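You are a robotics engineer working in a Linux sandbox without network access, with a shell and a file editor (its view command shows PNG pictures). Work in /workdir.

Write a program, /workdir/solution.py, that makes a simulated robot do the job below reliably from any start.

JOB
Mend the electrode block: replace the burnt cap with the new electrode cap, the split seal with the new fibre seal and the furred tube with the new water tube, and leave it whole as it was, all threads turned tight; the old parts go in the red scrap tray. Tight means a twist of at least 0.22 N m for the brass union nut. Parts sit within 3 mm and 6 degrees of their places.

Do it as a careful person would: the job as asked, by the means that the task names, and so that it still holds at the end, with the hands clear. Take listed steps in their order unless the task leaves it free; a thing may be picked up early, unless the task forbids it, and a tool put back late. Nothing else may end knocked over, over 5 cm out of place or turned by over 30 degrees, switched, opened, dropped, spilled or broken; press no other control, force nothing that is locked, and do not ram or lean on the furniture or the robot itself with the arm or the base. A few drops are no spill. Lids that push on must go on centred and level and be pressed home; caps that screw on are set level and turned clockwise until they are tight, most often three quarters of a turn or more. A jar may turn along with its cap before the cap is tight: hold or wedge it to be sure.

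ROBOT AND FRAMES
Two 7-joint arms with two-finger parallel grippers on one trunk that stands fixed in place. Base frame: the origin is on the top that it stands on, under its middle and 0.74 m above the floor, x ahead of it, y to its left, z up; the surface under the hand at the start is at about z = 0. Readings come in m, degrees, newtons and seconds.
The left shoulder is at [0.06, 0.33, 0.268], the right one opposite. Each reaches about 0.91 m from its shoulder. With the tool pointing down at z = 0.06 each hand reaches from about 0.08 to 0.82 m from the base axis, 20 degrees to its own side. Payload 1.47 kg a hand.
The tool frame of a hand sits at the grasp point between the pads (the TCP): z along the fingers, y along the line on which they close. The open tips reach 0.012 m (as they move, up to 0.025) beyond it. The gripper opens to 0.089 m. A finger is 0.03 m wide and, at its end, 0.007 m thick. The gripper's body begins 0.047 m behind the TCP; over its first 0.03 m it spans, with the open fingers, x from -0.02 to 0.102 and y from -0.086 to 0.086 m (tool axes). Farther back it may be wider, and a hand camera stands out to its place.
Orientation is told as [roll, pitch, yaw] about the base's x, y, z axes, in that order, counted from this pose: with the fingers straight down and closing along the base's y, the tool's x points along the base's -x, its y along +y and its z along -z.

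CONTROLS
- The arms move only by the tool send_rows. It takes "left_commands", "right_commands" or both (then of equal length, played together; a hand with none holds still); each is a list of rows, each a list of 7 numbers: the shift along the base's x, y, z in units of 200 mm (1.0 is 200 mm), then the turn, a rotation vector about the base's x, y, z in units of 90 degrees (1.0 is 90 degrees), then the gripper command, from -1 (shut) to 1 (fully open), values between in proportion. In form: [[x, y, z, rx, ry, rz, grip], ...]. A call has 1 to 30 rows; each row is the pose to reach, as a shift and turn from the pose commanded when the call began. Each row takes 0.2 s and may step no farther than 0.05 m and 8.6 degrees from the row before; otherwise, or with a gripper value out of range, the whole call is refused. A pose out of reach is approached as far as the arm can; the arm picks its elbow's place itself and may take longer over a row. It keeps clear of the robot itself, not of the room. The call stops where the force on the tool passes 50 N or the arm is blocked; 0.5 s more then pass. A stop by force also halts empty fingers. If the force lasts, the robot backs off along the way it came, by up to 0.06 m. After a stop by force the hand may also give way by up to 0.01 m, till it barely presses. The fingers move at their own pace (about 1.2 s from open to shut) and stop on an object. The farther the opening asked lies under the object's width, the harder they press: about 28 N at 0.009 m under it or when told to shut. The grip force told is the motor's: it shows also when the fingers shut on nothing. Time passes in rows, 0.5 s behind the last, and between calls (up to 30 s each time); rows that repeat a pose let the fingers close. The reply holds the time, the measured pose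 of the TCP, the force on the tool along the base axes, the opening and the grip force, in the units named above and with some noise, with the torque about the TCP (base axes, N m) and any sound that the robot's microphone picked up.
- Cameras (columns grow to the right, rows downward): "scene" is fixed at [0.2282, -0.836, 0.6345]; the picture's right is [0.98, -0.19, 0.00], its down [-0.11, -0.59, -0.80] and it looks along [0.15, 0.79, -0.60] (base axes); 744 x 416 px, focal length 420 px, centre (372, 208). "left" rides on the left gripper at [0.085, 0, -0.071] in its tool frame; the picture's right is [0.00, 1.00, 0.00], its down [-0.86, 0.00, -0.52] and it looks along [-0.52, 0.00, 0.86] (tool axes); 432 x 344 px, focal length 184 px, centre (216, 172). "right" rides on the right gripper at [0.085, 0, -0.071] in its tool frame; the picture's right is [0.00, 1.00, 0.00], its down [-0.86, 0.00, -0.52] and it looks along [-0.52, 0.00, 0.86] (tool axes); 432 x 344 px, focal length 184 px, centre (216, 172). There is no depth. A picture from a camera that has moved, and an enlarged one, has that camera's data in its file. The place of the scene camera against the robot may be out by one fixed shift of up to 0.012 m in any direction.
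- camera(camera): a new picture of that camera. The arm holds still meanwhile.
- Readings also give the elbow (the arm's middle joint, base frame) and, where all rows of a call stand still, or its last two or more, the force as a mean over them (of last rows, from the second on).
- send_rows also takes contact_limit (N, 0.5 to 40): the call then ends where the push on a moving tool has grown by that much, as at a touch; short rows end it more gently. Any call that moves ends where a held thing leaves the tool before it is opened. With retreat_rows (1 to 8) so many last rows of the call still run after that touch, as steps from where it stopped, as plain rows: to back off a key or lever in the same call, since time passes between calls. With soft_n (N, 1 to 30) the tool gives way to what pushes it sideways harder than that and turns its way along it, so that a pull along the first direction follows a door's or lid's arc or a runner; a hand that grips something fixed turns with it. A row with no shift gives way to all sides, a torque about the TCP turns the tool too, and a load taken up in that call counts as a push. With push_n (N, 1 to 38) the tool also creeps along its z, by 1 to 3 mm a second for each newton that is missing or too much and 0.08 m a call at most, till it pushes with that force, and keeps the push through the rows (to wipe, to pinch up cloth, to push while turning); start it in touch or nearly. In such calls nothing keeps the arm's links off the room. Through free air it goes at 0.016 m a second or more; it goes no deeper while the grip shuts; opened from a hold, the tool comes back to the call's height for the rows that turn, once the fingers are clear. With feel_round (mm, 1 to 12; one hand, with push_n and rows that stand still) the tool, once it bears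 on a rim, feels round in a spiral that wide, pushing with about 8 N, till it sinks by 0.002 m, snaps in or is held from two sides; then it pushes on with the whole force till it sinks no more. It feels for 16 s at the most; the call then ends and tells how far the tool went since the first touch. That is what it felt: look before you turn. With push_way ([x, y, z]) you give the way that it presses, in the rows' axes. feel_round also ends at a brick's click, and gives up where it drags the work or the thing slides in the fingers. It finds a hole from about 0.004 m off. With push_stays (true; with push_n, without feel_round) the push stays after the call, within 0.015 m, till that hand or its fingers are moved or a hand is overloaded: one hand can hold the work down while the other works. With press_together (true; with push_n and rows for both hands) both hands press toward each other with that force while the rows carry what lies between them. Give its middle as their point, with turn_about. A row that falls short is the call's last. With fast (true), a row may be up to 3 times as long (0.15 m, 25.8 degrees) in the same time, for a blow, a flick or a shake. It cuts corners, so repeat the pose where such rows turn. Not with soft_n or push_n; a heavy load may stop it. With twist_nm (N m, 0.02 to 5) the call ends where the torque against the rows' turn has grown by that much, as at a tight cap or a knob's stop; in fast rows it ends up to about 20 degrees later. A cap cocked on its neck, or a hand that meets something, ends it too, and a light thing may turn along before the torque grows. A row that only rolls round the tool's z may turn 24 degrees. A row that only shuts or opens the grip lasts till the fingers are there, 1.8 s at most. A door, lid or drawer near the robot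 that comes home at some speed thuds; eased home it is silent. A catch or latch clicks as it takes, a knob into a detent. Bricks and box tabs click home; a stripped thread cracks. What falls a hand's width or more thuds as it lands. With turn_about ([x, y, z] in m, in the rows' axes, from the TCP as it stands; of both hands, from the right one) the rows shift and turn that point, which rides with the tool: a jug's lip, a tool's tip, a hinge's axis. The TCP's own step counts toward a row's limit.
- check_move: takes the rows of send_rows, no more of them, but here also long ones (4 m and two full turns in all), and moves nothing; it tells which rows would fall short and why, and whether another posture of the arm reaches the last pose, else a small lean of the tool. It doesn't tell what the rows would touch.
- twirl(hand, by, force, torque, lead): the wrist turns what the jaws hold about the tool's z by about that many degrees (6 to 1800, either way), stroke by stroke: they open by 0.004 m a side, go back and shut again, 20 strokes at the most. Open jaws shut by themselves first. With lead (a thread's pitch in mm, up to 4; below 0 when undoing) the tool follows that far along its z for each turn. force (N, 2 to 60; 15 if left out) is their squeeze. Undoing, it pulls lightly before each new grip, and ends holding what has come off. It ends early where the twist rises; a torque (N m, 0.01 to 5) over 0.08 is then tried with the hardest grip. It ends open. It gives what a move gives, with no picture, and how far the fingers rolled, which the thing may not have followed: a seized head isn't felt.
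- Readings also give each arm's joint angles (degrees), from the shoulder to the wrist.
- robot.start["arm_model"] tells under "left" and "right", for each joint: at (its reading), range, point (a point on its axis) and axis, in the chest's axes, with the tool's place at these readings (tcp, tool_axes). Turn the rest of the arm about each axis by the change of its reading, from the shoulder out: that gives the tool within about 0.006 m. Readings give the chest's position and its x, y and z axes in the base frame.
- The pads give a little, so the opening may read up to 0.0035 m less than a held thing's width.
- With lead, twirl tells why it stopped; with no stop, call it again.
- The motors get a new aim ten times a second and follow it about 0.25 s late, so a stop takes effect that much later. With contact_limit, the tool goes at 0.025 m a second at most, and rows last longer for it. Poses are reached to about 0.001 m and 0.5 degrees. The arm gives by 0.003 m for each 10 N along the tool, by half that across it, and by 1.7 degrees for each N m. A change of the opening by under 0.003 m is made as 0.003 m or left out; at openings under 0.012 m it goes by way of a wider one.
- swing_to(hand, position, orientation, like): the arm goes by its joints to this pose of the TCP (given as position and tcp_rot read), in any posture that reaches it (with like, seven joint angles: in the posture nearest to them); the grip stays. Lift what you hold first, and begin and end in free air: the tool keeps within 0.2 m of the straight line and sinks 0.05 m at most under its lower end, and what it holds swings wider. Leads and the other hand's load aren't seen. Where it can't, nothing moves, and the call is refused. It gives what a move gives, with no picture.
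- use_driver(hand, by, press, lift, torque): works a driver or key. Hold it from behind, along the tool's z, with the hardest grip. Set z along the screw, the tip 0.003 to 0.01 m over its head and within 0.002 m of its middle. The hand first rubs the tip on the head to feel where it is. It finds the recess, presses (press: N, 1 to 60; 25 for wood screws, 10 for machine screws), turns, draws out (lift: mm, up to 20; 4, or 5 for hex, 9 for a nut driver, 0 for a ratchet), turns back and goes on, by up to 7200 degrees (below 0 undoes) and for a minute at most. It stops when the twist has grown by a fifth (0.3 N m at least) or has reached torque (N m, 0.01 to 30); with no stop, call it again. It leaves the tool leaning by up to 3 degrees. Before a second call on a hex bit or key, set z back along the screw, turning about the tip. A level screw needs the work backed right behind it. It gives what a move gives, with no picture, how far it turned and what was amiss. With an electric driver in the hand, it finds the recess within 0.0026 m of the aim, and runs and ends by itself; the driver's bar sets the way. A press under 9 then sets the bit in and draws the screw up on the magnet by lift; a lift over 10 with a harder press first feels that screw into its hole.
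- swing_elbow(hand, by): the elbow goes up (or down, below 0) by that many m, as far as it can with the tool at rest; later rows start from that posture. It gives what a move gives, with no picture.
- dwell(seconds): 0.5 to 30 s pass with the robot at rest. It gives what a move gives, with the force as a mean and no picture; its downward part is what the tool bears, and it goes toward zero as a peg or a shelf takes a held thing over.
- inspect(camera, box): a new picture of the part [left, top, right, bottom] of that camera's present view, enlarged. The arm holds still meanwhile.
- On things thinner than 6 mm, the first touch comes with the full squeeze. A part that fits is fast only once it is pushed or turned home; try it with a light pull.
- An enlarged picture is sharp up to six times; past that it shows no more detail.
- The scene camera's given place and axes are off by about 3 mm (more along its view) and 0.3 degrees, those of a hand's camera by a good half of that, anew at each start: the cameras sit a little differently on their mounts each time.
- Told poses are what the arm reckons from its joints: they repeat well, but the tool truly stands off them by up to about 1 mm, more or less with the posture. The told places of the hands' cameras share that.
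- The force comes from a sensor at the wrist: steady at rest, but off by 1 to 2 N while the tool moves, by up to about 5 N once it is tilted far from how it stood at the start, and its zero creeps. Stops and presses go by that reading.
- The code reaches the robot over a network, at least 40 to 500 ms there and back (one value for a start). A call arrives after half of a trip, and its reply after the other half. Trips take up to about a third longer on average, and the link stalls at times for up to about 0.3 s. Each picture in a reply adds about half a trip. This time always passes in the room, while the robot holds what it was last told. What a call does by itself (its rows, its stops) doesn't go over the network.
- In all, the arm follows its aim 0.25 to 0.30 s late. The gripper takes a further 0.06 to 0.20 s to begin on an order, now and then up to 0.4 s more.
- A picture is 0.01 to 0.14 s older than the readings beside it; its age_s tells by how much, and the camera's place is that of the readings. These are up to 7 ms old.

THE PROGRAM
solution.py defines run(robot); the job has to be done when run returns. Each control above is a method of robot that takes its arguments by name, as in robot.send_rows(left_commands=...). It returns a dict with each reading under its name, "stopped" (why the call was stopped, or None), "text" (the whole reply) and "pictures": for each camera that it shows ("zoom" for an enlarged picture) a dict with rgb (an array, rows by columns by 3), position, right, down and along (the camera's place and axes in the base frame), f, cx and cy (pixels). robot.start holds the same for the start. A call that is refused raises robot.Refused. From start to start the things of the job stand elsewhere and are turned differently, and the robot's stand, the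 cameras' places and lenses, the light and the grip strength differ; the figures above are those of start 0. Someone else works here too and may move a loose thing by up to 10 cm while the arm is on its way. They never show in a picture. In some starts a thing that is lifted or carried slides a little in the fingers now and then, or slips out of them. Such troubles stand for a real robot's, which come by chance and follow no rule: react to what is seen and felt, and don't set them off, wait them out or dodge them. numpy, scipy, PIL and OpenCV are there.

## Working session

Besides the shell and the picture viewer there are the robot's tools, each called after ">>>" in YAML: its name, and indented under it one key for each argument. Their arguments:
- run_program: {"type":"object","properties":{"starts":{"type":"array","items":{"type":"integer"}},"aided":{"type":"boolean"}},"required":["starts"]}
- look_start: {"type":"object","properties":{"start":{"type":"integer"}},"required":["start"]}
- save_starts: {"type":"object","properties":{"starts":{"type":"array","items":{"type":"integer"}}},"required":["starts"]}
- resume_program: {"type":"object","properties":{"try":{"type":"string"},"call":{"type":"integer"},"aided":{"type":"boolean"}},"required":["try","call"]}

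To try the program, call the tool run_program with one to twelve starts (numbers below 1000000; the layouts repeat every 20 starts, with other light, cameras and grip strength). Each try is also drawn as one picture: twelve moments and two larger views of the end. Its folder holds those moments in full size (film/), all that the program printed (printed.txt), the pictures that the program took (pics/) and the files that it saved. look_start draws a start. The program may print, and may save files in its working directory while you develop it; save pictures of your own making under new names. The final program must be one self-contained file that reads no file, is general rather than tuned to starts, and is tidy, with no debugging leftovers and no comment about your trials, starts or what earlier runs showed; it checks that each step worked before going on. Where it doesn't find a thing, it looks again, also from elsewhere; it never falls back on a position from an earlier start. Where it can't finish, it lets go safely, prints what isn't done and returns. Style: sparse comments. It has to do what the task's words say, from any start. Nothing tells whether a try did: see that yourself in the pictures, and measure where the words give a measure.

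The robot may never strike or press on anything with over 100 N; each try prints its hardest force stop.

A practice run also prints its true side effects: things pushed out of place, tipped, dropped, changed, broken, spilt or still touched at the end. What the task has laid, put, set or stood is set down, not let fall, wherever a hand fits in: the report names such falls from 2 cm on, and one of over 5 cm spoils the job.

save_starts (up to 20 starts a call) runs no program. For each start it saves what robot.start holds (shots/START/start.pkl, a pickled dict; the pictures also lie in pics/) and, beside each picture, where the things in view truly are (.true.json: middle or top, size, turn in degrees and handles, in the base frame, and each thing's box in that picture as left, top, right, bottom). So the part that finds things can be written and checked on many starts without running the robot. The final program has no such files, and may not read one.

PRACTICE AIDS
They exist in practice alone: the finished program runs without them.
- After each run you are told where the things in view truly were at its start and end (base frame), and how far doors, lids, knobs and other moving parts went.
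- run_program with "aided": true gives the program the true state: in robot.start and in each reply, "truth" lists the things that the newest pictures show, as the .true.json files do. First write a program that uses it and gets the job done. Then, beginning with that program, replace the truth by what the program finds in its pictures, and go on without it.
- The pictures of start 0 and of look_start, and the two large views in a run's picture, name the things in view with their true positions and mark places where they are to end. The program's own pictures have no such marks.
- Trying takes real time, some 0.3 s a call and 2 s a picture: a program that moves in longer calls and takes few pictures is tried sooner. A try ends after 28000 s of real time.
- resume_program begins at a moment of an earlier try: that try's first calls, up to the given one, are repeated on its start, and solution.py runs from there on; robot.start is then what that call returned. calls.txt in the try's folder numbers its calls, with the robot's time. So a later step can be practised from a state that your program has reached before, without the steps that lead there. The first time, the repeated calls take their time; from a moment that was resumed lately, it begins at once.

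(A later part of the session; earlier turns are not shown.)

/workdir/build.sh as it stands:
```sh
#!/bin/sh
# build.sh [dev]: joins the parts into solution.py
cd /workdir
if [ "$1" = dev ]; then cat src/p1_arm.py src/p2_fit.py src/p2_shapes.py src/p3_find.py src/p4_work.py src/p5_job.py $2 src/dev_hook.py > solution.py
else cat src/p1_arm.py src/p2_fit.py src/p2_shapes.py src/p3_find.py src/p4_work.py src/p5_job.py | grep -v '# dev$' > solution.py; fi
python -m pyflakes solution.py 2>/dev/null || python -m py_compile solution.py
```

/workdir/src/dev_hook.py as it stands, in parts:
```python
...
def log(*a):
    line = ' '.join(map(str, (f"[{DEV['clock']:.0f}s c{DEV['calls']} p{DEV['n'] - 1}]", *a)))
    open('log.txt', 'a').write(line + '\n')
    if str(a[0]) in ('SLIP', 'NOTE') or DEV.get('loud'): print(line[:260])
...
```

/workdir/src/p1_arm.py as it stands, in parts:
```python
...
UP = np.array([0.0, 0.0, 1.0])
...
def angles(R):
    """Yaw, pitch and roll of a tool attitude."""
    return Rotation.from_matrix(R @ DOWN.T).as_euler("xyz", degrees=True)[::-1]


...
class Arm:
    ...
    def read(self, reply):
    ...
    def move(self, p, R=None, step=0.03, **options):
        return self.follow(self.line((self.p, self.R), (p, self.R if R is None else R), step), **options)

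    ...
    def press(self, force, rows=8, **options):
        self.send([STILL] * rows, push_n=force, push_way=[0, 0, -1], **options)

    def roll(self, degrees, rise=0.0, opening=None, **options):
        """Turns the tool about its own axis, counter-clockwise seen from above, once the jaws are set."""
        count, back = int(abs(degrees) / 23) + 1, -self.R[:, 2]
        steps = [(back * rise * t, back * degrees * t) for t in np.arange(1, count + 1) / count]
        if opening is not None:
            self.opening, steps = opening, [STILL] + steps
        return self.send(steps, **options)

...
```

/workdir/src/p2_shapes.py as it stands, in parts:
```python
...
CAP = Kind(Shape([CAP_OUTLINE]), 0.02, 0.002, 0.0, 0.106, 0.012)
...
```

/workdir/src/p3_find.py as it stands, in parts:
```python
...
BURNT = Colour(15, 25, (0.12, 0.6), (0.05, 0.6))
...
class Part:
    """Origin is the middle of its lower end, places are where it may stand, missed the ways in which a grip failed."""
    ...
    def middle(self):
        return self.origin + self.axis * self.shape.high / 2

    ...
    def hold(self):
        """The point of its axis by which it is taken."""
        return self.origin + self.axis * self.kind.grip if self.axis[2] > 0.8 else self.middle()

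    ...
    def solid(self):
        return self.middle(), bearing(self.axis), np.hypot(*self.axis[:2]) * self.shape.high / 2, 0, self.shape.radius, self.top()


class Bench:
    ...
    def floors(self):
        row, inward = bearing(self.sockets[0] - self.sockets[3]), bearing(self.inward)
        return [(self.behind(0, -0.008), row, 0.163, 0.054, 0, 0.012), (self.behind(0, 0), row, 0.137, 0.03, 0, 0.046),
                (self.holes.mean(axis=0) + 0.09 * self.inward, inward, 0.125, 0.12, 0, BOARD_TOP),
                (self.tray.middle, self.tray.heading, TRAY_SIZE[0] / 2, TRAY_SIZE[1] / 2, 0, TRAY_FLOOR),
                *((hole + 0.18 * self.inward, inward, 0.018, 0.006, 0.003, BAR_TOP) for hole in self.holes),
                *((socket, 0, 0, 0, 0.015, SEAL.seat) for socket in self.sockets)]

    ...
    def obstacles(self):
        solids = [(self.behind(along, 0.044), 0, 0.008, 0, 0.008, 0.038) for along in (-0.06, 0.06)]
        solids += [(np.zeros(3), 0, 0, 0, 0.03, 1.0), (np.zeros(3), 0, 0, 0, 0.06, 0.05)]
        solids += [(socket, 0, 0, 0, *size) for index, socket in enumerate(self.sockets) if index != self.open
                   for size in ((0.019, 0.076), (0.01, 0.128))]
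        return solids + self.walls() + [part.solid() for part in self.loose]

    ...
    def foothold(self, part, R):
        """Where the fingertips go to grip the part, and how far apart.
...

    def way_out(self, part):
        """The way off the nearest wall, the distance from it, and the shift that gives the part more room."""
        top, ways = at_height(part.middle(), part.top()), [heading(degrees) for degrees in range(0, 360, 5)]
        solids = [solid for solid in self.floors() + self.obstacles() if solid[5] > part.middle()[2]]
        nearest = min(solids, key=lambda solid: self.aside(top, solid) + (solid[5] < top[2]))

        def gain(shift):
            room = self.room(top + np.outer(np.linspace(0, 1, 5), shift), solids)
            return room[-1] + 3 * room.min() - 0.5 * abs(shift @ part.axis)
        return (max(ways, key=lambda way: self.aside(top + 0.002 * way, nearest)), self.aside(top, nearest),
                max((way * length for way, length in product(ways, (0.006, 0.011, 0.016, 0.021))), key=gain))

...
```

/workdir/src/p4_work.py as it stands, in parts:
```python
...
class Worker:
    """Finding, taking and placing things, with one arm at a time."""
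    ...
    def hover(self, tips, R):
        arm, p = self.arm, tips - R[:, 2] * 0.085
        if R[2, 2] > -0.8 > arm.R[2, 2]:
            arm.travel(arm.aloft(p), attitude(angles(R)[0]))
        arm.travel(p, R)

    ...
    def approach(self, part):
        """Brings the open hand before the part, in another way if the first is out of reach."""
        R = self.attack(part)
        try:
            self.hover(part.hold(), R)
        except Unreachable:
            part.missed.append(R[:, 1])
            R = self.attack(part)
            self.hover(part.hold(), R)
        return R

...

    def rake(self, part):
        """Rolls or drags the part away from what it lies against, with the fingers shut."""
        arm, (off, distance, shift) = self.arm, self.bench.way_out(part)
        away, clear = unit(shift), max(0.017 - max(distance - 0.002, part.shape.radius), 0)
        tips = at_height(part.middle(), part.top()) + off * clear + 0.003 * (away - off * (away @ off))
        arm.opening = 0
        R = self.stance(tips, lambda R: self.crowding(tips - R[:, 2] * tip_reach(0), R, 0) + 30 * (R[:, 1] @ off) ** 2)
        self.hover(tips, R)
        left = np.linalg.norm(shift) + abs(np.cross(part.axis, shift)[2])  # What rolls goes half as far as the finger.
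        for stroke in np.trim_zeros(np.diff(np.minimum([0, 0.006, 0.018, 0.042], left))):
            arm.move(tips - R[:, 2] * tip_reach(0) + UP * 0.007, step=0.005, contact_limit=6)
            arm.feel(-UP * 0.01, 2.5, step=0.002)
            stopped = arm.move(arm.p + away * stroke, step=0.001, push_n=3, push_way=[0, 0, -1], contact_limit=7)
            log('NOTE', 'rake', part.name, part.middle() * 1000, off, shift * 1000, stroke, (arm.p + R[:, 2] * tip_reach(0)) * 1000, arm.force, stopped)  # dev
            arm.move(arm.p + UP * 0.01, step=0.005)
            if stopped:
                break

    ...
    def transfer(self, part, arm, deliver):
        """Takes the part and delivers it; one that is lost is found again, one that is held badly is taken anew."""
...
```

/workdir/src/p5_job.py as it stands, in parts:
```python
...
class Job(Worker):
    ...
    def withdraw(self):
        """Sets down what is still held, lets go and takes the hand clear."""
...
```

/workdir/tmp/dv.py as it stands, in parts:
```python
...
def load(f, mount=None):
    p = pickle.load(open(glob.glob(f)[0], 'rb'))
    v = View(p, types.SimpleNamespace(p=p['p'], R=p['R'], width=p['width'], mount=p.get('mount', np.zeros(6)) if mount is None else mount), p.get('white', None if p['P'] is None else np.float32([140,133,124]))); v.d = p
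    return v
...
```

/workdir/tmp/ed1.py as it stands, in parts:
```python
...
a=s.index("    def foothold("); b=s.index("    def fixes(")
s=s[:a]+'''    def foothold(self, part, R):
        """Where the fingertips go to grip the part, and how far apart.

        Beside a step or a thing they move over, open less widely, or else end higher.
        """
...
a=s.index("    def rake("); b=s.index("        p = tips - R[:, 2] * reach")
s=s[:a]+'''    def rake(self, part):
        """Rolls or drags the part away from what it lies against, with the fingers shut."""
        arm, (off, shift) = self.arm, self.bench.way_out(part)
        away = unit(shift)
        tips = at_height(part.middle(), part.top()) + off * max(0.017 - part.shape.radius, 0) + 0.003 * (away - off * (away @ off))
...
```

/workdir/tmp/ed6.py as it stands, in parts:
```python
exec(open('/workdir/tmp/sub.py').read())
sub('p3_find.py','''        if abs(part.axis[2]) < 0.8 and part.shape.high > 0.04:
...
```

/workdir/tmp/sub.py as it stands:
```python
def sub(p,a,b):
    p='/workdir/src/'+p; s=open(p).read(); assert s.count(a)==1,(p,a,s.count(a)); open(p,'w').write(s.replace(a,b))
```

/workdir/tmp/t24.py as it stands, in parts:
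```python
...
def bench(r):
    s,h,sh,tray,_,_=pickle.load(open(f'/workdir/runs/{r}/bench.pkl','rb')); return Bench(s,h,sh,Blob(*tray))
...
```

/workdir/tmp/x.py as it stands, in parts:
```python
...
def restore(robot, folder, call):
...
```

```bash
cd /workdir && python3 - <<'E'
import pickle,cv2,numpy as np
ims=[]
for n in range(20):
    s=pickle.load(open(f'shots/{n}/start.pkl','rb'))
    i=s['pictures']['scene']['rgb'][...,::-1].copy()[20:400,150:700]
    i=cv2.resize(i,(385,266),interpolation=cv2.INTER_AREA); cv2.putText(i,str(n),(3,16),0,0.6,(0,255,0),2); ims.append(i)
cv2.imwrite('tmp/a.png',np.vstack([np.hstack(ims[k:k+5]) for k in range(0,20,5)]))
E
```

```text
(no output)
```

View /workdir/tmp/a.png

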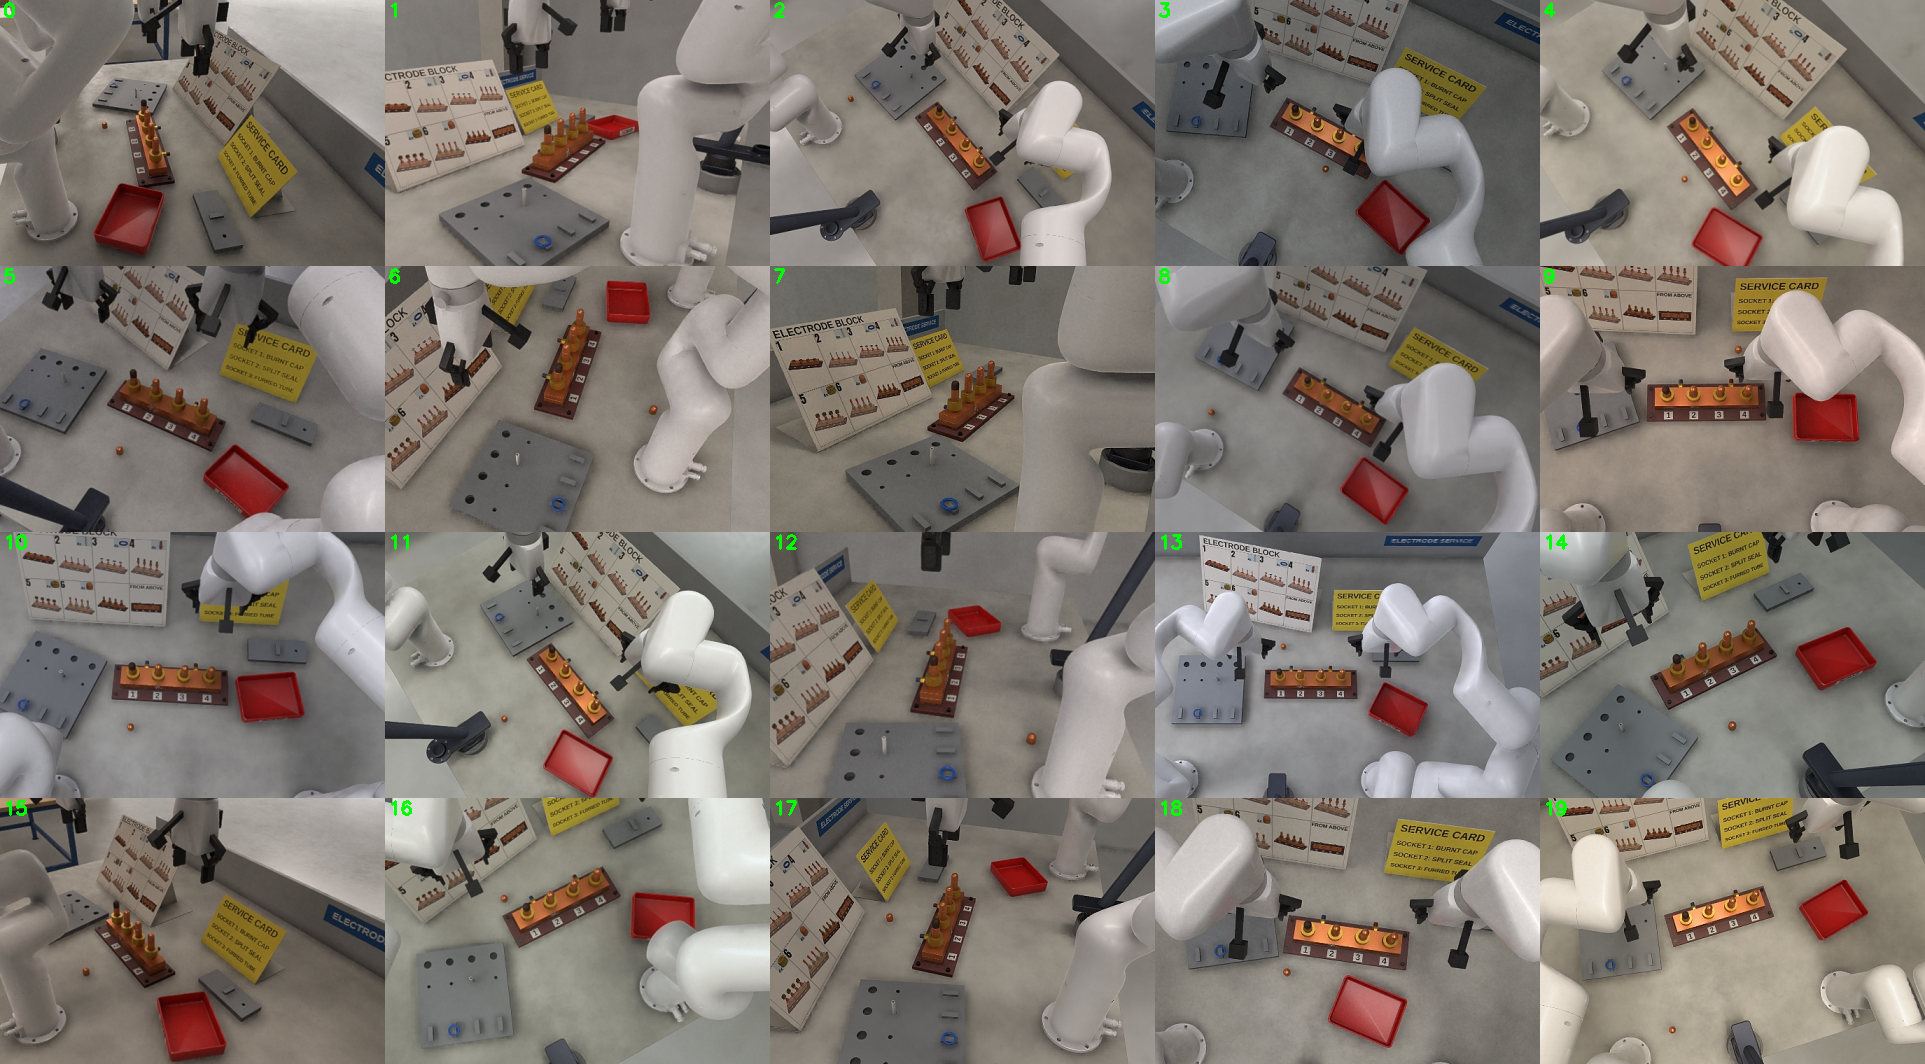

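```bash
cd /workdir && python3 - <<'E'
exec(open('/workdir/tmp/sub.py').read())
sub('p1_arm.py','''    def roll(self, degrees''','''    def contact(self):
        """The spot where the hand bears on something, as the torque under a light push tells it."""
        self.move(self.p + UP * 0.002)
        idle = self.torque
        self.press(6)
        return self.p + np.cross(UP, self.torque - idle) / 6

    def roll(self, degrees''')
sub('p3_find.py','''    def way_out(self, part):''','''    def way_out(self, part, felt):''')
sub('p3_find.py','''for solid in self.floors() + self.obstacles() if solid[5] > part.middle()[2]]''','''for solid in self.floors() + self.obstacles() + felt if solid[5] > part.middle()[2]]''')
sub('p4_work.py','''    def rake(self, part):''','''    def rake(self, part, *felt):''')
sub('p4_work.py','''self.bench.way_out(part)''','''self.bench.way_out(part, list(felt))''')
sub('p4_work.py','''                self.hover(part.hold(), R)
                self.rake(part)
''','''                felt = arm.contact(), 0, 0, 0, 0.004, (arm.p + reach)[2]
                log('NOTE', 'felt', felt[0] * 1000, felt[5], arm.force, arm.torque)  # dev
                self.hover(part.hold(), R)
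                self.rake(part, felt)
''')
E
sed -n 28,36p runs/069_start16/moves.txt | cut -c1-170; grep -n "calibrate\|bench" runs/069_start16/log.txt | cut -c1-200
cat > tmp/e12.py <<'E'

def run(robot):
    job = restore(robot, '069_start16', 39); job.arm = job.right
    part = Part('burnt cap', CAP, BURNT, worn=True); part.origin = np.array([.487, -.415, 0.0])
    with suppress(Trouble): job.transfer(part, job.arm, job.scrap); print('delivered')
    job.withdraw()
_grip = Worker.grip
def grip(self, part, R):
    log('NOTE', 'take', part.name, (part.middle() * 1000).round(), part.axis, angles(R).round(), [(v * 1000).round(1) for v in map(np.array, self.bench.foothold(part, R))])
    _grip(self, part, R)
Worker.grip = grip
E
cat tmp/rs.py tmp/e12.py > tmp/x.py && ./build.sh dev tmp/x.py
```

```text
40 75.3 r send<follow<follow<travel (7, ([-55.65, -44.01,   9.5 ])) {} -> [ 273.4 -451.4  221. ] [  0.1   0.  150.4] F [ 0.   0.2 -0.3] w 0.0598 0.0 j [-34 -47   4 156   
42 79.2 r send<follow<follow<travel (15, ([ 55.78,  44.63, -43.  ])) {} -> [ 329.3 -406.7  177.5] [  -0.1   -0.1 -105.9] F [-0.2  0.1  0. ] w 0.0598 0.1 j [ -4 -36 -12 15
44 81.7 r send<roll<both_sides<examine (8, ([0., 0., 0.])) {} -> [ 329.  -406.8  177.6] [ 0.3  0.  73.6] F [-0.2 -0.1 -0.1] w 0.0598 0.1 j [-43 -39  25 156  18  62  75] 
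46 87.3 r send<follow<follow<travel (14, ([ 48.26, -13.71,  42.4 ])) {} -> [ 377.7 -420.4  220.1] [  0.    0.2 164.4] F [-0.2  0.   0. ] w 0.0598 0.0 j [-27 -28  10 144  
48 91.2 r send<follow<follow<travel (15, ([ 54.1 ,  65.11, -42.1 ])) {} -> [ 431.9 -355.9  177.9] [ -0.3  -0.1 -93.8] F [-0.4 -0.3  0. ] w 0.0598 0.1 j [ -5 -15   1 141  
50 93.7 r send<roll<both_sides<examine (8, ([0., 0., 0.])) {} -> [ 432.1 -355.1  177.9] [ 0.5  0.  86. ] F [ 0.1  0.1 -0.1] w 0.0598 0.1 j [-28 -16  23 141   8  55  84] 
52 97.2 r send<follow<follow<move (2, ([ 0. ,  0. , 42.1])) {} -> [ 431.8 -355.4  219.5] [ 0.5  0.  86.3] F [-0.3  0.   0.1] w 0.0598 0.1 j [-28 -19  22 136   8  62  83] 
53 99.2 r swing<swing<view_from<look_round swing_to {} -> [ 341.9 -432.6  359.9] [ 0.1 15.  24.9] F [-0.4  0.  -0.1] w 0.0598 0.0 j [-12 -24   0 118  -9  99 143] 
54 100.7 r send<jaws<view_from<look_round (1, ([0., 0., 0.])) {} -> [ 342.1 -432.5  359.9] [ 0.1 15.1 24.9] F [-0.3 -0.2  0. ] w 0.0889 0.1 j [-12 -24   0 118  -9  99 143
1:[38s c15 p5] bench [398.56 -94.18   0.  ] [408.35 206.52  18.  ] [312.06 113.09  18.  ] [ 229.96 -426.24   32.  ]
2:[48s c23 p9] calibrate right [399.72 -95.11   0.04] [ 0.49 -1.01  0.82] [-0.21  0.12  0.01] 0.62
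158:[586s c261 p49] calibrate left [ 400.81 -164.63   -0.04] [ 0.69  0.74 -1.4 ] [0.11 0.16 0.01] 0.64
```

>>> resume_program:
  try: "069_start16"
  call: 39
  aided: true

```text
start 16: the program ran to its end; ended at 262 s after 79 calls; force stops 0; side effects: none; picture: runs/070_start16/film.png
truly, at the start (base frame, m): electrode shank middle [0.4, -0.095, 0.081], turned -90.0 degrees; fibre seal middle [0.218, 0.211, 0.028], turned -110.0 degrees; electrode shank middle [0.4, -0.165, 0.081], turned -90.0 degrees; water tube middle [0.313, 0.113, 0.032], turned -110.0 degrees; electrode shank middle [0.4, -0.235, 0.081], turned -90.0 degrees; electrode shank middle [0.4, -0.305, 0.081], turned -90.0 degrees; brass union nut middle [0.4, -0.095, 0.065], turned -90.0 degrees; electrode cap middle [0.49, -0.064, 0.011], turned 92.0 degrees; brass union nut middle [0.4, -0.165, 0.065], turned -90.0 degrees; electrode cap middle [0.4, -0.165, 0.117], turned -90.0 degrees; brass union nut middle [0.4, -0.235, 0.065], turned -90.0 degrees; electrode cap middle [0.4, -0.235, 0.117], turned -90.0 degrees; brass union nut middle [0.4, -0.305, 0.065], turned -90.0 degrees; electrode cap middle [0.4, -0.305, 0.117], turned -90.0 degrees; burnt cap middle [0.4, -0.095, 0.117], turned -90.0 degrees; scrap tray top [0.226, -0.43, 0.004], turned -124.0 degrees
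truly, at the end (base frame, m): electrode shank middle [0.4, -0.095, 0.081], turned -90.0 degrees; fibre seal middle [0.218, 0.211, 0.028], turned -110.0 degrees; electrode shank middle [0.4, -0.165, 0.081], turned -90.0 degrees; water tube middle [0.313, 0.113, 0.032], turned -110.0 degrees; electrode shank middle [0.4, -0.235, 0.081], turned -90.0 degrees; electrode shank middle [0.4, -0.305, 0.081], turned -90.0 degrees; brass union nut middle [0.4, -0.095, 0.065], turned -90.0 degrees; electrode cap middle [0.49, -0.064, 0.011], turned 92.0 degrees; brass union nut middle [0.4, -0.165, 0.065], turned -90.0 degrees; electrode cap middle [0.4, -0.165, 0.117], turned -90.0 degrees; brass union nut middle [0.4, -0.235, 0.065], turned -90.0 degrees; electrode cap middle [0.4, -0.235, 0.117], turned -90.0 degrees; brass union nut middle [0.4, -0.305, 0.065], turned -90.0 degrees; electrode cap middle [0.4, -0.305, 0.117], turned -90.0 degrees; burnt cap middle [0.214, -0.466, 0.014], turned -90.0 degrees; scrap tray top [0.217, -0.43, 0.004], turned -121.0 degrees
[87s c6 p2] NOTE take burnt cap [ 487. -415.    9.] [-0.98 -0.13 -0.13] [9. 0. 0.] [array([ 486.8, -415.1,    1.8]), np.float64(36.0)]
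Trying again: the fingers met something at the burnt cap.
[111s c15 p5] NOTE take burnt cap [ 487. -415.    9.] [-0.98 -0.13 -0.16] [9. 0. 0.] [array([ 486.7, -414.9,    1.8]), np.float64(36.0)]
[118s c19 p5] NOTE felt [ 475.73 -448.83   41.9 ] 0.0165 [-2.8 -0.5  6.6] [-0.19  0.07 -0.05]
[137s c25 p5] NOTE rake burnt cap [ 486.69 -414.95    8.84] [ 0.57 -0.82  0.  ] [ 0. 21.  0.] 0.006 [ 489.  -408.7   19.7] [-0.2 -0.4  4.6] False
[145s c29 p5] NOTE rake burnt cap [ 486.69 -414.95    8.84] [ 0.57 -0.82  0.  ] [ 0. 21.  0.] 0.011999999999999999 [ 487.1 -402.2   19.8] [-0.7 -0.3  1.5] False
[155s c33 p5] NOTE rake burnt cap [ 486.69 -414.95    8.84] [ 0.57 -0.82  0.  ] [ 0. 21.  0.] 0.02355948952971038 [ 488.8 -389.2   19.9] [-0.9  0.   3.2] False
Trying again: the fingers met something at the burnt cap.
[170s c40 p8] NOTE take burnt cap [ 482. -401.    8.] [-0.99 -0.09 -0.12] [20.  0.  0.] [array([ 482.3, -401. ,    0.8]), np.float64(36.0)]
[177s c44 p8] NOTE felt [ 480.83 -415.03   42.  ] 0.016600000000000007 [-2.6 -0.8  5. ] [-0.1   0.01 -0.07]
[196s c50 p8] NOTE rake burnt cap [ 482.31 -401.01    7.76] [ 0.64 -0.77  0.  ] [-1.83 20.92  0.  ] 0.006 [ 484.2 -393.3   19.4] [0.9 0.1 2.4] False
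[203s c54 p8] NOTE rake burnt cap [ 482.31 -401.01    7.76] [ 0.64 -0.77  0.  ] [-1.83 20.92  0.  ] 0.011999999999999999 [ 482.  -388.2   19.3] [-0.4 -0.6  3.5] False
[213s c58 p8] NOTE rake burnt cap [ 482.31 -401.01    7.76] [ 0.64 -0.77  0.  ] [-1.83 20.92  0.  ] 0.02384464666004967 [ 481.8 -381.1   19.8] [ 0.7 -0.4  1. ] True
Trying again: the fingers met something at the burnt cap.
[228s c65 p11] NOTE take burnt cap [ 474. -386.    8.] [-0.99 -0.11 -0.11] [12.  0.  0.] [array([ 474.3, -386. ,    1.2]), np.float64(36.0)]
delivered
```

```bash
cd /workdir && mkdir -p keep/src_v12 && cp src/* keep/src_v12/ 2>/dev/null; ./build.sh dev
```

```text
(no output)
```

>>> run_program:
  starts: [70,71,72,73,74,75,76,77,78,79]

```text
start 70: the program ran to its end; ended at 780 s after 410 calls; force stops 0; side effects: none; picture: runs/071_start70/film.png
truly, at the start (base frame, m): electrode shank middle [0.4, 0.155, 0.081], turned -90.0 degrees; fibre seal middle [0.303, 0.455, 0.028], turned -111.0 degrees; electrode shank middle [0.4, 0.085, 0.081], turned -90.0 degrees; water tube middle [0.396, 0.356, 0.032], turned -111.0 degrees; electrode shank middle [0.4, 0.015, 0.081], turned -90.0 degrees; electrode shank middle [0.4, -0.055, 0.081], turned -90.0 degrees; brass union nut middle [0.4, 0.155, 0.065], turned -90.0 degrees; electrode cap middle [0.261, 0.154, 0.011], turned 96.0 degrees; brass union nut middle [0.4, 0.085, 0.065], turned -90.0 degrees; electrode cap middle [0.4, 0.085, 0.117], turned -90.0 degrees; brass union nut middle [0.4, 0.015, 0.065], turned -90.0 degrees; electrode cap middle [0.4, 0.015, 0.117], turned -90.0 degrees; brass union nut middle [0.4, -0.055, 0.065], turned -90.0 degrees; electrode cap middle [0.4, -0.055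, 0.117], turned -90.0 degrees; burnt cap middle [0.4, 0.155, 0.117], turned -90.0 degrees; scrap tray top [0.367, -0.228, 0.004], turned -82.0 degrees
truly, at the end (base frame, m): electrode shank middle [0.4, 0.155, 0.081], turned -90.0 degrees; fibre seal middle [0.4, 0.085, 0.064], turned 136.0 degrees; electrode shank middle [0.4, 0.085, 0.081], turned -97.0 degrees; water tube middle [0.4, 0.015, 0.056], turned -129.0 degrees; electrode shank middle [0.4, 0.015, 0.081], turned -92.0 degrees; electrode shank middle [0.4, -0.055, 0.081], turned -90.0 degrees; brass union nut middle [0.4, 0.155, 0.065], turned -90.0 degrees; electrode cap middle [0.4, 0.155, 0.117], turned 109.0 degrees; brass union nut middle [0.4, 0.085, 0.065], turned 133.0 degrees; electrode cap middle [0.4, 0.085, 0.117], turned -97.0 degrees; brass union nut middle [0.4, 0.015, 0.065], turned 131.0 degrees; electrode cap middle [0.4, 0.015, 0.117], turned -93.0 degrees; brass union nut middle [0.4, -0.055, 0.065], turned -90.0 degrees; electrode cap middle [0.4, -0.055, 0.117], turned -90.0 degrees; burnt cap middle [0.377, -0.192, 0.015], turned -122.0 degrees; scrap tray top [0.367, -0.228, 0.004], turned -82.0 degrees
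[377s c204 p46] NOTE slid nut [-2.08  0.98  1.14] [0.3  0.14] 0.82
[533s c273 p53] NOTE slid shank [-0.83  0.32  2.67] [-1.53  0.54] 0.55
The block is mended.

start 71: the program ran to its end; ended at 743 s after 397 calls; force stops 0; side effects: none; picture: runs/071_start71/film.png
truly, at the start (base frame, m): electrode shank middle [0.35, 0.055, 0.081], turned -90.0 degrees; fibre seal middle [0.303, 0.298, 0.028], turned -94.0 degrees; electrode shank middle [0.35, -0.015, 0.081], turned -90.0 degrees; water tube middle [0.42, 0.229, 0.032], turned -94.0 degrees; electrode shank middle [0.35, -0.085, 0.081], turned -90.0 degrees; electrode shank middle [0.35, -0.155, 0.081], turned -90.0 degrees; brass union nut middle [0.35, 0.055, 0.065], turned -90.0 degrees; electrode cap middle [0.116, -0.01, 0.011], turned 61.0 degrees; brass union nut middle [0.35, -0.015, 0.065], turned -90.0 degrees; electrode cap middle [0.35, -0.015, 0.117], turned -90.0 degrees; brass union nut middle [0.35, -0.085, 0.065], turned -90.0 degrees; electrode cap middle [0.35, -0.085, 0.117], turned -90.0 degrees; brass union nut middle [0.35, -0.155, 0.065], turned -90.0 degrees; electrode cap middle [0.35, -0.155, 0.117], turned -90.0 degrees; burnt cap middle [0.35, 0.055, 0.117], turned -90.0 degrees; scrap tray top [0.217, -0.249, 0.004], turned -66.0 degrees
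truly, at the end (base frame, m): electrode shank middle [0.35, 0.055, 0.081], turned -90.0 degrees; fibre seal middle [0.35, -0.015, 0.064], turned 133.0 degrees; electrode shank middle [0.35, -0.015, 0.081], turned -98.0 degrees; water tube middle [0.35, -0.085, 0.056], turned -113.0 degrees; electrode shank middle [0.35, -0.086, 0.081], turned -98.0 degrees; electrode shank middle [0.35, -0.155, 0.081], turned -90.0 degrees; brass union nut middle [0.35, 0.055, 0.065], turned -90.0 degrees; electrode cap middle [0.35, 0.055, 0.117], turned 35.0 degrees; brass union nut middle [0.35, -0.015, 0.065], turned 84.0 degrees; electrode cap middle [0.35, -0.015, 0.117], turned -98.0 degrees; brass union nut middle [0.35, -0.085, 0.065], turned 148.0 degrees; electrode cap middle [0.35, -0.086, 0.117], turned -98.0 degrees; brass union nut middle [0.35, -0.155, 0.065], turned -90.0 degrees; electrode cap middle [0.35, -0.155, 0.117], turned -90.0 degrees; burnt cap middle [0.219, -0.211, 0.015], turned 149.0 degrees; scrap tray top [0.218, -0.249, 0.004], turned -66.0 degrees
[262s c139 p32] NOTE lowered split seal True [ 0.15 -0.19  2.99]
The block is mended.

start 72: the program ran to its end; ended at 721 s after 399 calls; force stops 0; side effects: none; picture: runs/071_start72/film.png
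truly, at the start (base frame, m): electrode shank middle [0.35, 0.105, 0.081], turned -90.0 degrees; fibre seal middle [0.279, 0.351, 0.028], turned -78.0 degrees; electrode shank middle [0.35, 0.035, 0.081], turned -90.0 degrees; water tube middle [0.41, 0.316, 0.032], turned -78.0 degrees; electrode shank middle [0.35, -0.035, 0.081], turned -90.0 degrees; electrode shank middle [0.35, -0.105, 0.081], turned -90.0 degrees; brass union nut middle [0.35, 0.105, 0.065], turned -90.0 degrees; electrode cap middle [0.117, 0.207, 0.011], turned 13.0 degrees; brass union nut middle [0.35, 0.035, 0.065], turned -90.0 degrees; electrode cap middle [0.35, 0.035, 0.117], turned -90.0 degrees; brass union nut middle [0.35, -0.035, 0.065], turned -90.0 degrees; electrode cap middle [0.35, -0.035, 0.117], turned -90.0 degrees; brass union nut middle [0.35, -0.105, 0.065], turned -90.0 degrees; electrode cap middle [0.35, -0.105, 0.117], turned -90.0 degrees; burnt cap middle [0.35, 0.105, 0.117], turned -90.0 degrees; scrap tray top [0.289, -0.349, 0.004], turned -58.0 degrees
truly, at the end (base frame, m): electrode shank middle [0.35, 0.105, 0.081], turned -90.0 degrees; fibre seal middle [0.35, 0.035, 0.064], turned 140.0 degrees; electrode shank middle [0.35, 0.035, 0.081], turned -98.0 degrees; water tube middle [0.35, -0.036, 0.056], turned -108.0 degrees; electrode shank middle [0.35, -0.035, 0.081], turned -97.0 degrees; electrode shank middle [0.35, -0.105, 0.081], turned -90.0 degrees; brass union nut middle [0.35, 0.105, 0.065], turned -90.0 degrees; electrode cap middle [0.35, 0.105, 0.117], turned -105.0 degrees; brass union nut middle [0.35, 0.035, 0.065], turned 131.0 degrees; electrode cap middle [0.35, 0.035, 0.117], turned -98.0 degrees; brass union nut middle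 [0.35, -0.035, 0.065], turned 142.0 degrees; electrode cap middle [0.35, -0.035, 0.117], turned -97.0 degrees; brass union nut middle [0.35, -0.105, 0.065], turned -90.0 degrees; electrode cap middle [0.35, -0.105, 0.117], turned -90.0 degrees; burnt cap middle [0.322, -0.37, 0.015], turned 170.0 degrees; furred tube middle [0.28, -0.379, 0.03], turned -124.0 degrees
Trying again: the new cap was not between the fingers.
[140s c77 p25] NOTE slid new cap [ 1.69  1.18 -2.74] [-24.92  -0.15] 0.87
The block is mended.

start 73: the program ran to its end; ended at 728 s after 405 calls; force stops 0; side effects: none; picture: runs/071_start73/film.png
truly, at the start (base frame, m): electrode shank middle [0.4, 0.005, 0.081], turned -90.0 degrees; fibre seal middle [0.279, 0.287, 0.028], turned -90.0 degrees; electrode shank middle [0.4, -0.065, 0.081], turned -90.0 degrees; water tube middle [0.401, 0.228, 0.032], turned -90.0 degrees; electrode shank middle [0.4, -0.135, 0.081], turned -90.0 degrees; electrode shank middle [0.4, -0.205, 0.081], turned -90.0 degrees; brass union nut middle [0.4, 0.005, 0.065], turned -90.0 degrees; electrode cap middle [0.537, 0.002, 0.011], turned 177.0 degrees; brass union nut middle [0.4, -0.065, 0.065], turned -90.0 degrees; electrode cap middle [0.4, -0.065, 0.117], turned -90.0 degrees; brass union nut middle [0.4, -0.135, 0.065], turned -90.0 degrees; electrode cap middle [0.4, -0.135, 0.117], turned -90.0 degrees; brass union nut middle [0.4, -0.205, 0.065], turned -90.0 degrees; electrode cap middle [0.4, -0.205, 0.117], turned -90.0 degrees; burnt cap middle [0.4, 0.005, 0.117], turned -90.0 degrees; scrap tray top [0.299, -0.401, 0.004], turned -119.0 degrees
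truly, at the end (base frame, m): electrode shank middle [0.4, 0.005, 0.081], turned -90.0 degrees; fibre seal middle [0.4, -0.065, 0.064], turned 136.0 degrees; electrode shank middle [0.4, -0.065, 0.081], turned -98.0 degrees; water tube middle [0.4, -0.135, 0.056], turned -107.0 degrees; electrode shank middle [0.4, -0.136, 0.081], turned -93.0 degrees; electrode shank middle [0.4, -0.205, 0.081], turned -90.0 degrees; brass union nut middle [0.4, 0.005, 0.065], turned -90.0 degrees; electrode cap middle [0.4, 0.005, 0.118], turned -177.0 degrees; brass union nut middle [0.4, -0.065, 0.065], turned 141.0 degrees; electrode cap middle [0.4, -0.065, 0.117], turned -98.0 degrees; brass union nut middle [0.4, -0.135, 0.065], turned 146.0 degrees; electrode cap middle [0.4, -0.136, 0.117], turned -93.0 degrees; brass union nut middle [0.4, -0.205, 0.065], turned -90.0 degrees; electrode cap middle [0.4, -0.205, 0.117], turned -90.0 degrees; burnt cap middle [0.328, -0.377, 0.015], turned -145.0 degrees; split seal middle [0.304, -0.426, 0.006], turned -111.0 degrees
[609s c332 p60] NOTE slid shank [ 0.22  0.02 -0.02] [-0.03  0.02] 0.43
The block is mended.

start 74: the program ran to its end; ended at 687 s after 383 calls; force stops 0; side effects: none; picture: runs/071_start74/film.png
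truly, at the start (base frame, m): electrode shank middle [0.4, 0.155, 0.081], turned -90.0 degrees; fibre seal middle [0.201, 0.335, 0.028], turned -64.0 degrees; electrode shank middle [0.4, 0.085, 0.081], turned -90.0 degrees; water tube middle [0.337, 0.336, 0.032], turned -64.0 degrees; electrode shank middle [0.4, 0.015, 0.081], turned -90.0 degrees; electrode shank middle [0.4, -0.055, 0.081], turned -90.0 degrees; brass union nut middle [0.4, 0.155, 0.065], turned -90.0 degrees; electrode cap middle [0.225, 0.098, 0.011], turned -35.0 degrees; brass union nut middle [0.4, 0.085, 0.065], turned -90.0 degrees; electrode cap middle [0.4, 0.085, 0.117], turned -90.0 degrees; brass union nut middle [0.4, 0.015, 0.065], turned -90.0 degrees; electrode cap middle [0.4, 0.015, 0.117], turned -90.0 degrees; brass union nut middle [0.4, -0.055, 0.065], turned -90.0 degrees; electrode cap middle [0.4, -0.055, 0.117], turned -90.0 degrees; burnt cap middle [0.4, 0.155, 0.117], turned -90.0 degrees; scrap tray top [0.256, -0.241, 0.004], turned -95.0 degrees
truly, at the end (base frame, m): electrode shank middle [0.4, 0.155, 0.081], turned -90.0 degrees; fibre seal middle [0.4, 0.085, 0.064], turned 153.0 degrees; electrode shank middle [0.4, 0.085, 0.081], turned -97.0 degrees; water tube middle [0.4, 0.015, 0.056], turned -97.0 degrees; electrode shank middle [0.4, 0.014, 0.081], turned -94.0 degrees; electrode shank middle [0.4, -0.055, 0.081], turned -90.0 degrees; brass union nut middle [0.4, 0.155, 0.065], turned -90.0 degrees; electrode cap middle [0.4, 0.155, 0.117], turned -8.0 degrees; brass union nut middle [0.4, 0.085, 0.065], turned 129.0 degrees; electrode cap middle [0.4, 0.085, 0.117], turned -97.0 degrees; brass union nut middle [0.4, 0.015, 0.065], turned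 131.0 degrees; electrode cap middle [0.4, 0.014, 0.117], turned -94.0 degrees; brass union nut middle [0.4, -0.055, 0.065], turned -90.0 degrees; electrode cap middle [0.4, -0.055, 0.117], turned -90.0 degrees; burnt cap middle [0.274, -0.208, 0.015], turned -134.0 degrees; split seal middle [0.269, -0.262, 0.006], turned 163.0 degrees
The block is mended.

start 75: the program ran to its end; ended at 894 s after 415 calls; force stops 0; side effects: none; picture: runs/071_start75/film.png
truly, at the start (base frame, m): electrode shank middle [0.4, -0.095, 0.081], turned -90.0 degrees; electrode shank middle [0.4, -0.165, 0.081], turned -90.0 degrees; water tube middle [0.311, 0.087, 0.032], turned -79.0 degrees; electrode shank middle [0.4, -0.235, 0.081], turned -90.0 degrees; electrode shank middle [0.4, -0.305, 0.081], turned -90.0 degrees; brass union nut middle [0.4, -0.095, 0.065], turned -90.0 degrees; electrode cap middle [0.229, -0.222, 0.011], turned -137.0 degrees; brass union nut middle [0.4, -0.165, 0.065], turned -90.0 degrees; electrode cap middle [0.4, -0.165, 0.117], turned -90.0 degrees; brass union nut middle [0.4, -0.235, 0.065], turned -90.0 degrees; electrode cap middle [0.4, -0.235, 0.117], turned -90.0 degrees; brass union nut middle [0.4, -0.305, 0.065], turned -90.0 degrees; electrode cap middle [0.4, -0.305, 0.117], turned -90.0 degrees; burnt cap middle [0.4, -0.095, 0.117], turned -90.0 degrees; scrap tray top [0.36, -0.539, 0.004], turned -113.0 degrees; leaflet middle [0.598, 0.089, 0.133], turned -88.0 degrees
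truly, at the end (base frame, m): electrode shank middle [0.4, -0.095, 0.081], turned -90.0 degrees; fibre seal middle [0.4, -0.165, 0.064], turned -45.0 degrees; electrode shank middle [0.4, -0.165, 0.081], turned -97.0 degrees; electrode shank middle [0.4, -0.235, 0.081], turned -93.0 degrees; electrode shank middle [0.4, -0.305, 0.081], turned -90.0 degrees; brass union nut middle [0.4, -0.095, 0.065], turned -90.0 degrees; electrode cap middle [0.4, -0.095, 0.117], turned 25.0 degrees; brass union nut middle [0.4, -0.165, 0.065], turned 146.0 degrees; electrode cap middle [0.4, -0.165, 0.117], turned -97.0 degrees; brass union nut middle [0.4, -0.235, 0.065], turned 151.0 degrees; electrode cap middle [0.4, -0.235, 0.117], turned -93.0 degrees; brass union nut middle [0.4, -0.305, 0.065], turned -90.0 degrees; electrode cap middle [0.4, -0.305, 0.117], turned -90.0 degrees; burnt cap middle [0.359, -0.577, 0.015], turned 135.0 degrees; split seal middle [0.38, -0.528, 0.006], turned 148.0 degrees; furred tube middle [0.331, -0.544, 0.03], turned -172.0 degrees
The block is mended.

start 76: the program ran to its end; ended at 686 s after 389 calls; force stops 0; side effects: none; picture: runs/071_start76/film.png
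truly, at the start (base frame, m): electrode shank middle [0.4, -0.095, 0.081], turned -90.0 degrees; electrode shank middle [0.4, -0.165, 0.081], turned -90.0 degrees; water tube middle [0.313, 0.113, 0.032], turned -110.0 degrees; electrode shank middle [0.4, -0.235, 0.081], turned -90.0 degrees; electrode shank middle [0.4, -0.305, 0.081], turned -90.0 degrees; brass union nut middle [0.4, -0.095, 0.065], turned -90.0 degrees; electrode cap middle [0.49, -0.064, 0.011], turned 92.0 degrees; brass union nut middle [0.4, -0.165, 0.065], turned -90.0 degrees; electrode cap middle [0.4, -0.165, 0.117], turned -90.0 degrees; brass union nut middle [0.4, -0.235, 0.065], turned -90.0 degrees; electrode cap middle [0.4, -0.235, 0.117], turned -90.0 degrees; brass union nut middle [0.4, -0.305, 0.065], turned -90.0 degrees; electrode cap middle [0.4, -0.305, 0.117], turned -90.0 degrees; burnt cap middle [0.4, -0.095, 0.117], turned -90.0 degrees; scrap tray top [0.227, -0.429, 0.004], turned -124.0 degrees; grey parts board middle [0.515, -0.51, 0.013], turned -90.0 degrees
truly, at the end (base frame, m): electrode shank middle [0.4, -0.095, 0.081], turned -90.0 degrees; fibre seal middle [0.4, -0.165, 0.064], turned 146.0 degrees; electrode shank middle [0.4, -0.165, 0.081], turned -99.0 degrees; electrode shank middle [0.4, -0.236, 0.081], turned -91.0 degrees; electrode shank middle [0.4, -0.305, 0.081], turned -90.0 degrees; brass union nut middle [0.4, -0.095, 0.065], turned -90.0 degrees; electrode cap middle [0.4, -0.095, 0.117], turned 123.0 degrees; brass union nut middle [0.4, -0.165, 0.065], turned 145.0 degrees; electrode cap middle [0.4, -0.165, 0.117], turned -99.0 degrees; brass union nut middle [0.4, -0.235, 0.065], turned 151.0 degrees; electrode cap middle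 [0.4, -0.236, 0.117], turned -91.0 degrees; brass union nut middle [0.4, -0.305, 0.065], turned -90.0 degrees; electrode cap middle [0.4, -0.305, 0.117], turned -90.0 degrees; burnt cap middle [0.259, -0.409, 0.015], turned 118.0 degrees; split seal middle [0.221, -0.468, 0.006], turned 75.0 degrees; furred tube middle [0.256, -0.443, 0.03], turned 104.0 degrees
The block is mended.

start 77: the program ran to its end; ended at 944 s after 422 calls; force stops 0; side effects: none; picture: runs/071_start77/film.png
truly, at the start (base frame, m): electrode shank middle [0.4, 0.205, 0.081], turned -90.0 degrees; fibre seal middle [0.306, 0.448, 0.028], turned -78.0 degrees; electrode shank middle [0.4, 0.135, 0.081], turned -90.0 degrees; water tube middle [0.438, 0.414, 0.032], turned -78.0 degrees; electrode shank middle [0.4, 0.065, 0.081], turned -90.0 degrees; electrode shank middle [0.4, -0.005, 0.081], turned -90.0 degrees; brass union nut middle [0.4, 0.205, 0.065], turned -90.0 degrees; electrode cap middle [0.568, 0.096, 0.011], turned -82.0 degrees; brass union nut middle [0.4, 0.135, 0.065], turned -90.0 degrees; electrode cap middle [0.4, 0.135, 0.117], turned -90.0 degrees; brass union nut middle [0.4, 0.065, 0.065], turned -90.0 degrees; electrode cap middle [0.4, 0.065, 0.117], turned -90.0 degrees; brass union nut middle [0.4, -0.005, 0.065], turned -90.0 degrees; electrode cap middle [0.4, -0.005, 0.117], turned -90.0 degrees; burnt cap middle [0.4, 0.205, 0.117], turned -90.0 degrees; scrap tray top [0.226, -0.218, 0.004], turned -58.0 degrees
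truly, at the end (base frame, m): electrode shank middle [0.4, 0.205, 0.081], turned -90.0 degrees; electrode shank middle [0.4, 0.135, 0.081], turned -100.0 degrees; electrode shank middle [0.4, 0.065, 0.081], turned -39.0 degrees; electrode shank middle [0.4, -0.005, 0.081], turned -90.0 degrees; brass union nut middle [0.4, 0.205, 0.065], turned -90.0 degrees; electrode cap middle [0.4, 0.205, 0.118], turned -63.0 degrees; brass union nut middle [0.4, 0.135, 0.065], turned 122.0 degrees; electrode cap middle [0.4, 0.135, 0.117], turned -100.0 degrees; brass union nut middle [0.4, 0.065, 0.065], turned 129.0 degrees; electrode cap middle [0.4, 0.065, 0.117], turned -40.0 degrees; brass union nut middle [0.4, -0.005, 0.065], turned -90.0 degrees; electrode cap middle [0.4, -0.005, 0.117], turned -90.0 degrees; burnt cap middle [0.222, -0.179, 0.015], turned -93.0 degrees; split seal middle [0.259, -0.239, 0.006], turned -65.0 degrees; furred tube middle [0.252, -0.197, 0.03], turned 155.0 degrees; scrap tray top [0.227, -0.217, 0.004], turned -58.0 degrees
[684s c304 p59] SLIP shank [476.45 188.34 152.4 ] 0.0 22.4
Trying again: the shank slipped.
The block is mended.

start 78: the program ran to its end; ended at 726 s after 399 calls; force stops 0; side effects: none; picture: runs/071_start78/film.png
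truly, at the start (base frame, m): electrode shank middle [0.4, 0.055, 0.081], turned -90.0 degrees; fibre seal middle [0.318, 0.277, 0.028], turned -74.0 degrees; electrode shank middle [0.4, -0.015, 0.081], turned -90.0 degrees; water tube middle [0.452, 0.253, 0.032], turned -74.0 degrees; electrode shank middle [0.4, -0.085, 0.081], turned -90.0 degrees; electrode shank middle [0.4, -0.155, 0.081], turned -90.0 degrees; brass union nut middle [0.4, 0.055, 0.065], turned -90.0 degrees; electrode cap middle [0.29, 0.096, 0.011], turned 98.0 degrees; brass union nut middle [0.4, -0.015, 0.065], turned -90.0 degrees; electrode cap middle [0.4, -0.015, 0.117], turned -90.0 degrees; brass union nut middle [0.4, -0.085, 0.065], turned -90.0 degrees; electrode cap middle [0.4, -0.085, 0.117], turned -90.0 degrees; brass union nut middle [0.4, -0.155, 0.065], turned -90.0 degrees; electrode cap middle [0.4, -0.155, 0.117], turned -90.0 degrees; burnt cap middle [0.4, 0.055, 0.117], turned -90.0 degrees; scrap tray top [0.221, -0.124, 0.004], turned -105.0 degrees
truly, at the end (base frame, m): electrode shank middle [0.4, 0.055, 0.081], turned -90.0 degrees; fibre seal middle [0.4, -0.015, 0.064], turned 131.0 degrees; electrode shank middle [0.4, -0.015, 0.081], turned -101.0 degrees; water tube middle [0.4, -0.085, 0.056], turned -80.0 degrees; electrode shank middle [0.4, -0.085, 0.081], turned -99.0 degrees; electrode shank middle [0.4, -0.155, 0.081], turned -90.0 degrees; brass union nut middle [0.4, 0.055, 0.065], turned -90.0 degrees; electrode cap middle [0.4, 0.055, 0.117], turned 103.0 degrees; brass union nut middle [0.4, -0.015, 0.065], turned 133.0 degrees; electrode cap middle [0.4, -0.015, 0.117], turned -101.0 degrees; brass union nut middle [0.4, -0.085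, 0.065], turned 141.0 degrees; electrode cap middle [0.4, -0.085, 0.117], turned -99.0 degrees; brass union nut middle [0.4, -0.155, 0.065], turned -90.0 degrees; electrode cap middle [0.4, -0.155, 0.117], turned -90.0 degrees; burnt cap middle [0.244, -0.092, 0.015], turned -136.0 degrees; scrap tray top [0.221, -0.123, 0.004], turned -105.0 degrees
The block is mended.

start 79: the program ran to its end; ended at 718 s after 403 calls; force stops 0; side effects: none; picture: runs/071_start79/film.png
truly, at the start (base frame, m): electrode shank middle [0.4, 0.055, 0.081], turned -90.0 degrees; fibre seal middle [0.339, 0.311, 0.028], turned -99.0 degrees; electrode shank middle [0.4, -0.015, 0.081], turned -90.0 degrees; water tube middle [0.45, 0.233, 0.032], turned -99.0 degrees; electrode shank middle [0.4, -0.085, 0.081], turned -90.0 degrees; electrode shank middle [0.4, -0.155, 0.081], turned -90.0 degrees; brass union nut middle [0.4, 0.055, 0.065], turned -90.0 degrees; brass union nut middle [0.4, -0.015, 0.065], turned -90.0 degrees; electrode cap middle [0.4, -0.015, 0.117], turned -90.0 degrees; brass union nut middle [0.4, -0.085, 0.065], turned -90.0 degrees; electrode cap middle [0.4, -0.085, 0.117], turned -90.0 degrees; brass union nut middle [0.4, -0.155, 0.065], turned -90.0 degrees; electrode cap middle [0.4, -0.155, 0.117], turned -90.0 degrees; burnt cap middle [0.4, 0.055, 0.117], turned -90.0 degrees; scrap tray top [0.304, -0.395, 0.004], turned -77.0 degrees; grey parts board middle [0.515, -0.36, 0.013], turned -90.0 degrees
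truly, at the end (base frame, m): electrode shank middle [0.4, 0.055, 0.081], turned -90.0 degrees; fibre seal middle [0.4, -0.015, 0.064], turned 133.0 degrees; electrode shank middle [0.4, -0.016, 0.081], turned -98.0 degrees; water tube middle [0.4, -0.085, 0.056], turned -123.0 degrees; electrode shank middle [0.4, -0.085, 0.081], turned -99.0 degrees; electrode shank middle [0.4, -0.155, 0.081], turned -90.0 degrees; brass union nut middle [0.4, 0.055, 0.065], turned -90.0 degrees; electrode cap middle [0.4, 0.055, 0.117], turned -87.0 degrees; brass union nut middle [0.4, -0.015, 0.065], turned 133.0 degrees; electrode cap middle [0.4, -0.016, 0.117], turned -98.0 degrees; brass union nut middle [0.4, -0.085, 0.065], turned 83.0 degrees; electrode cap middle [0.4, -0.085, 0.117], turned -99.0 degrees; brass union nut middle [0.4, -0.155, 0.065], turned -90.0 degrees; electrode cap middle [0.4, -0.155, 0.117], turned -90.0 degrees; burnt cap middle [0.327, -0.425, 0.015], turned 161.0 degrees; red scrap tray middle [0.304, -0.395, 0.018], turned -77.0 degrees
The block is mended.
```

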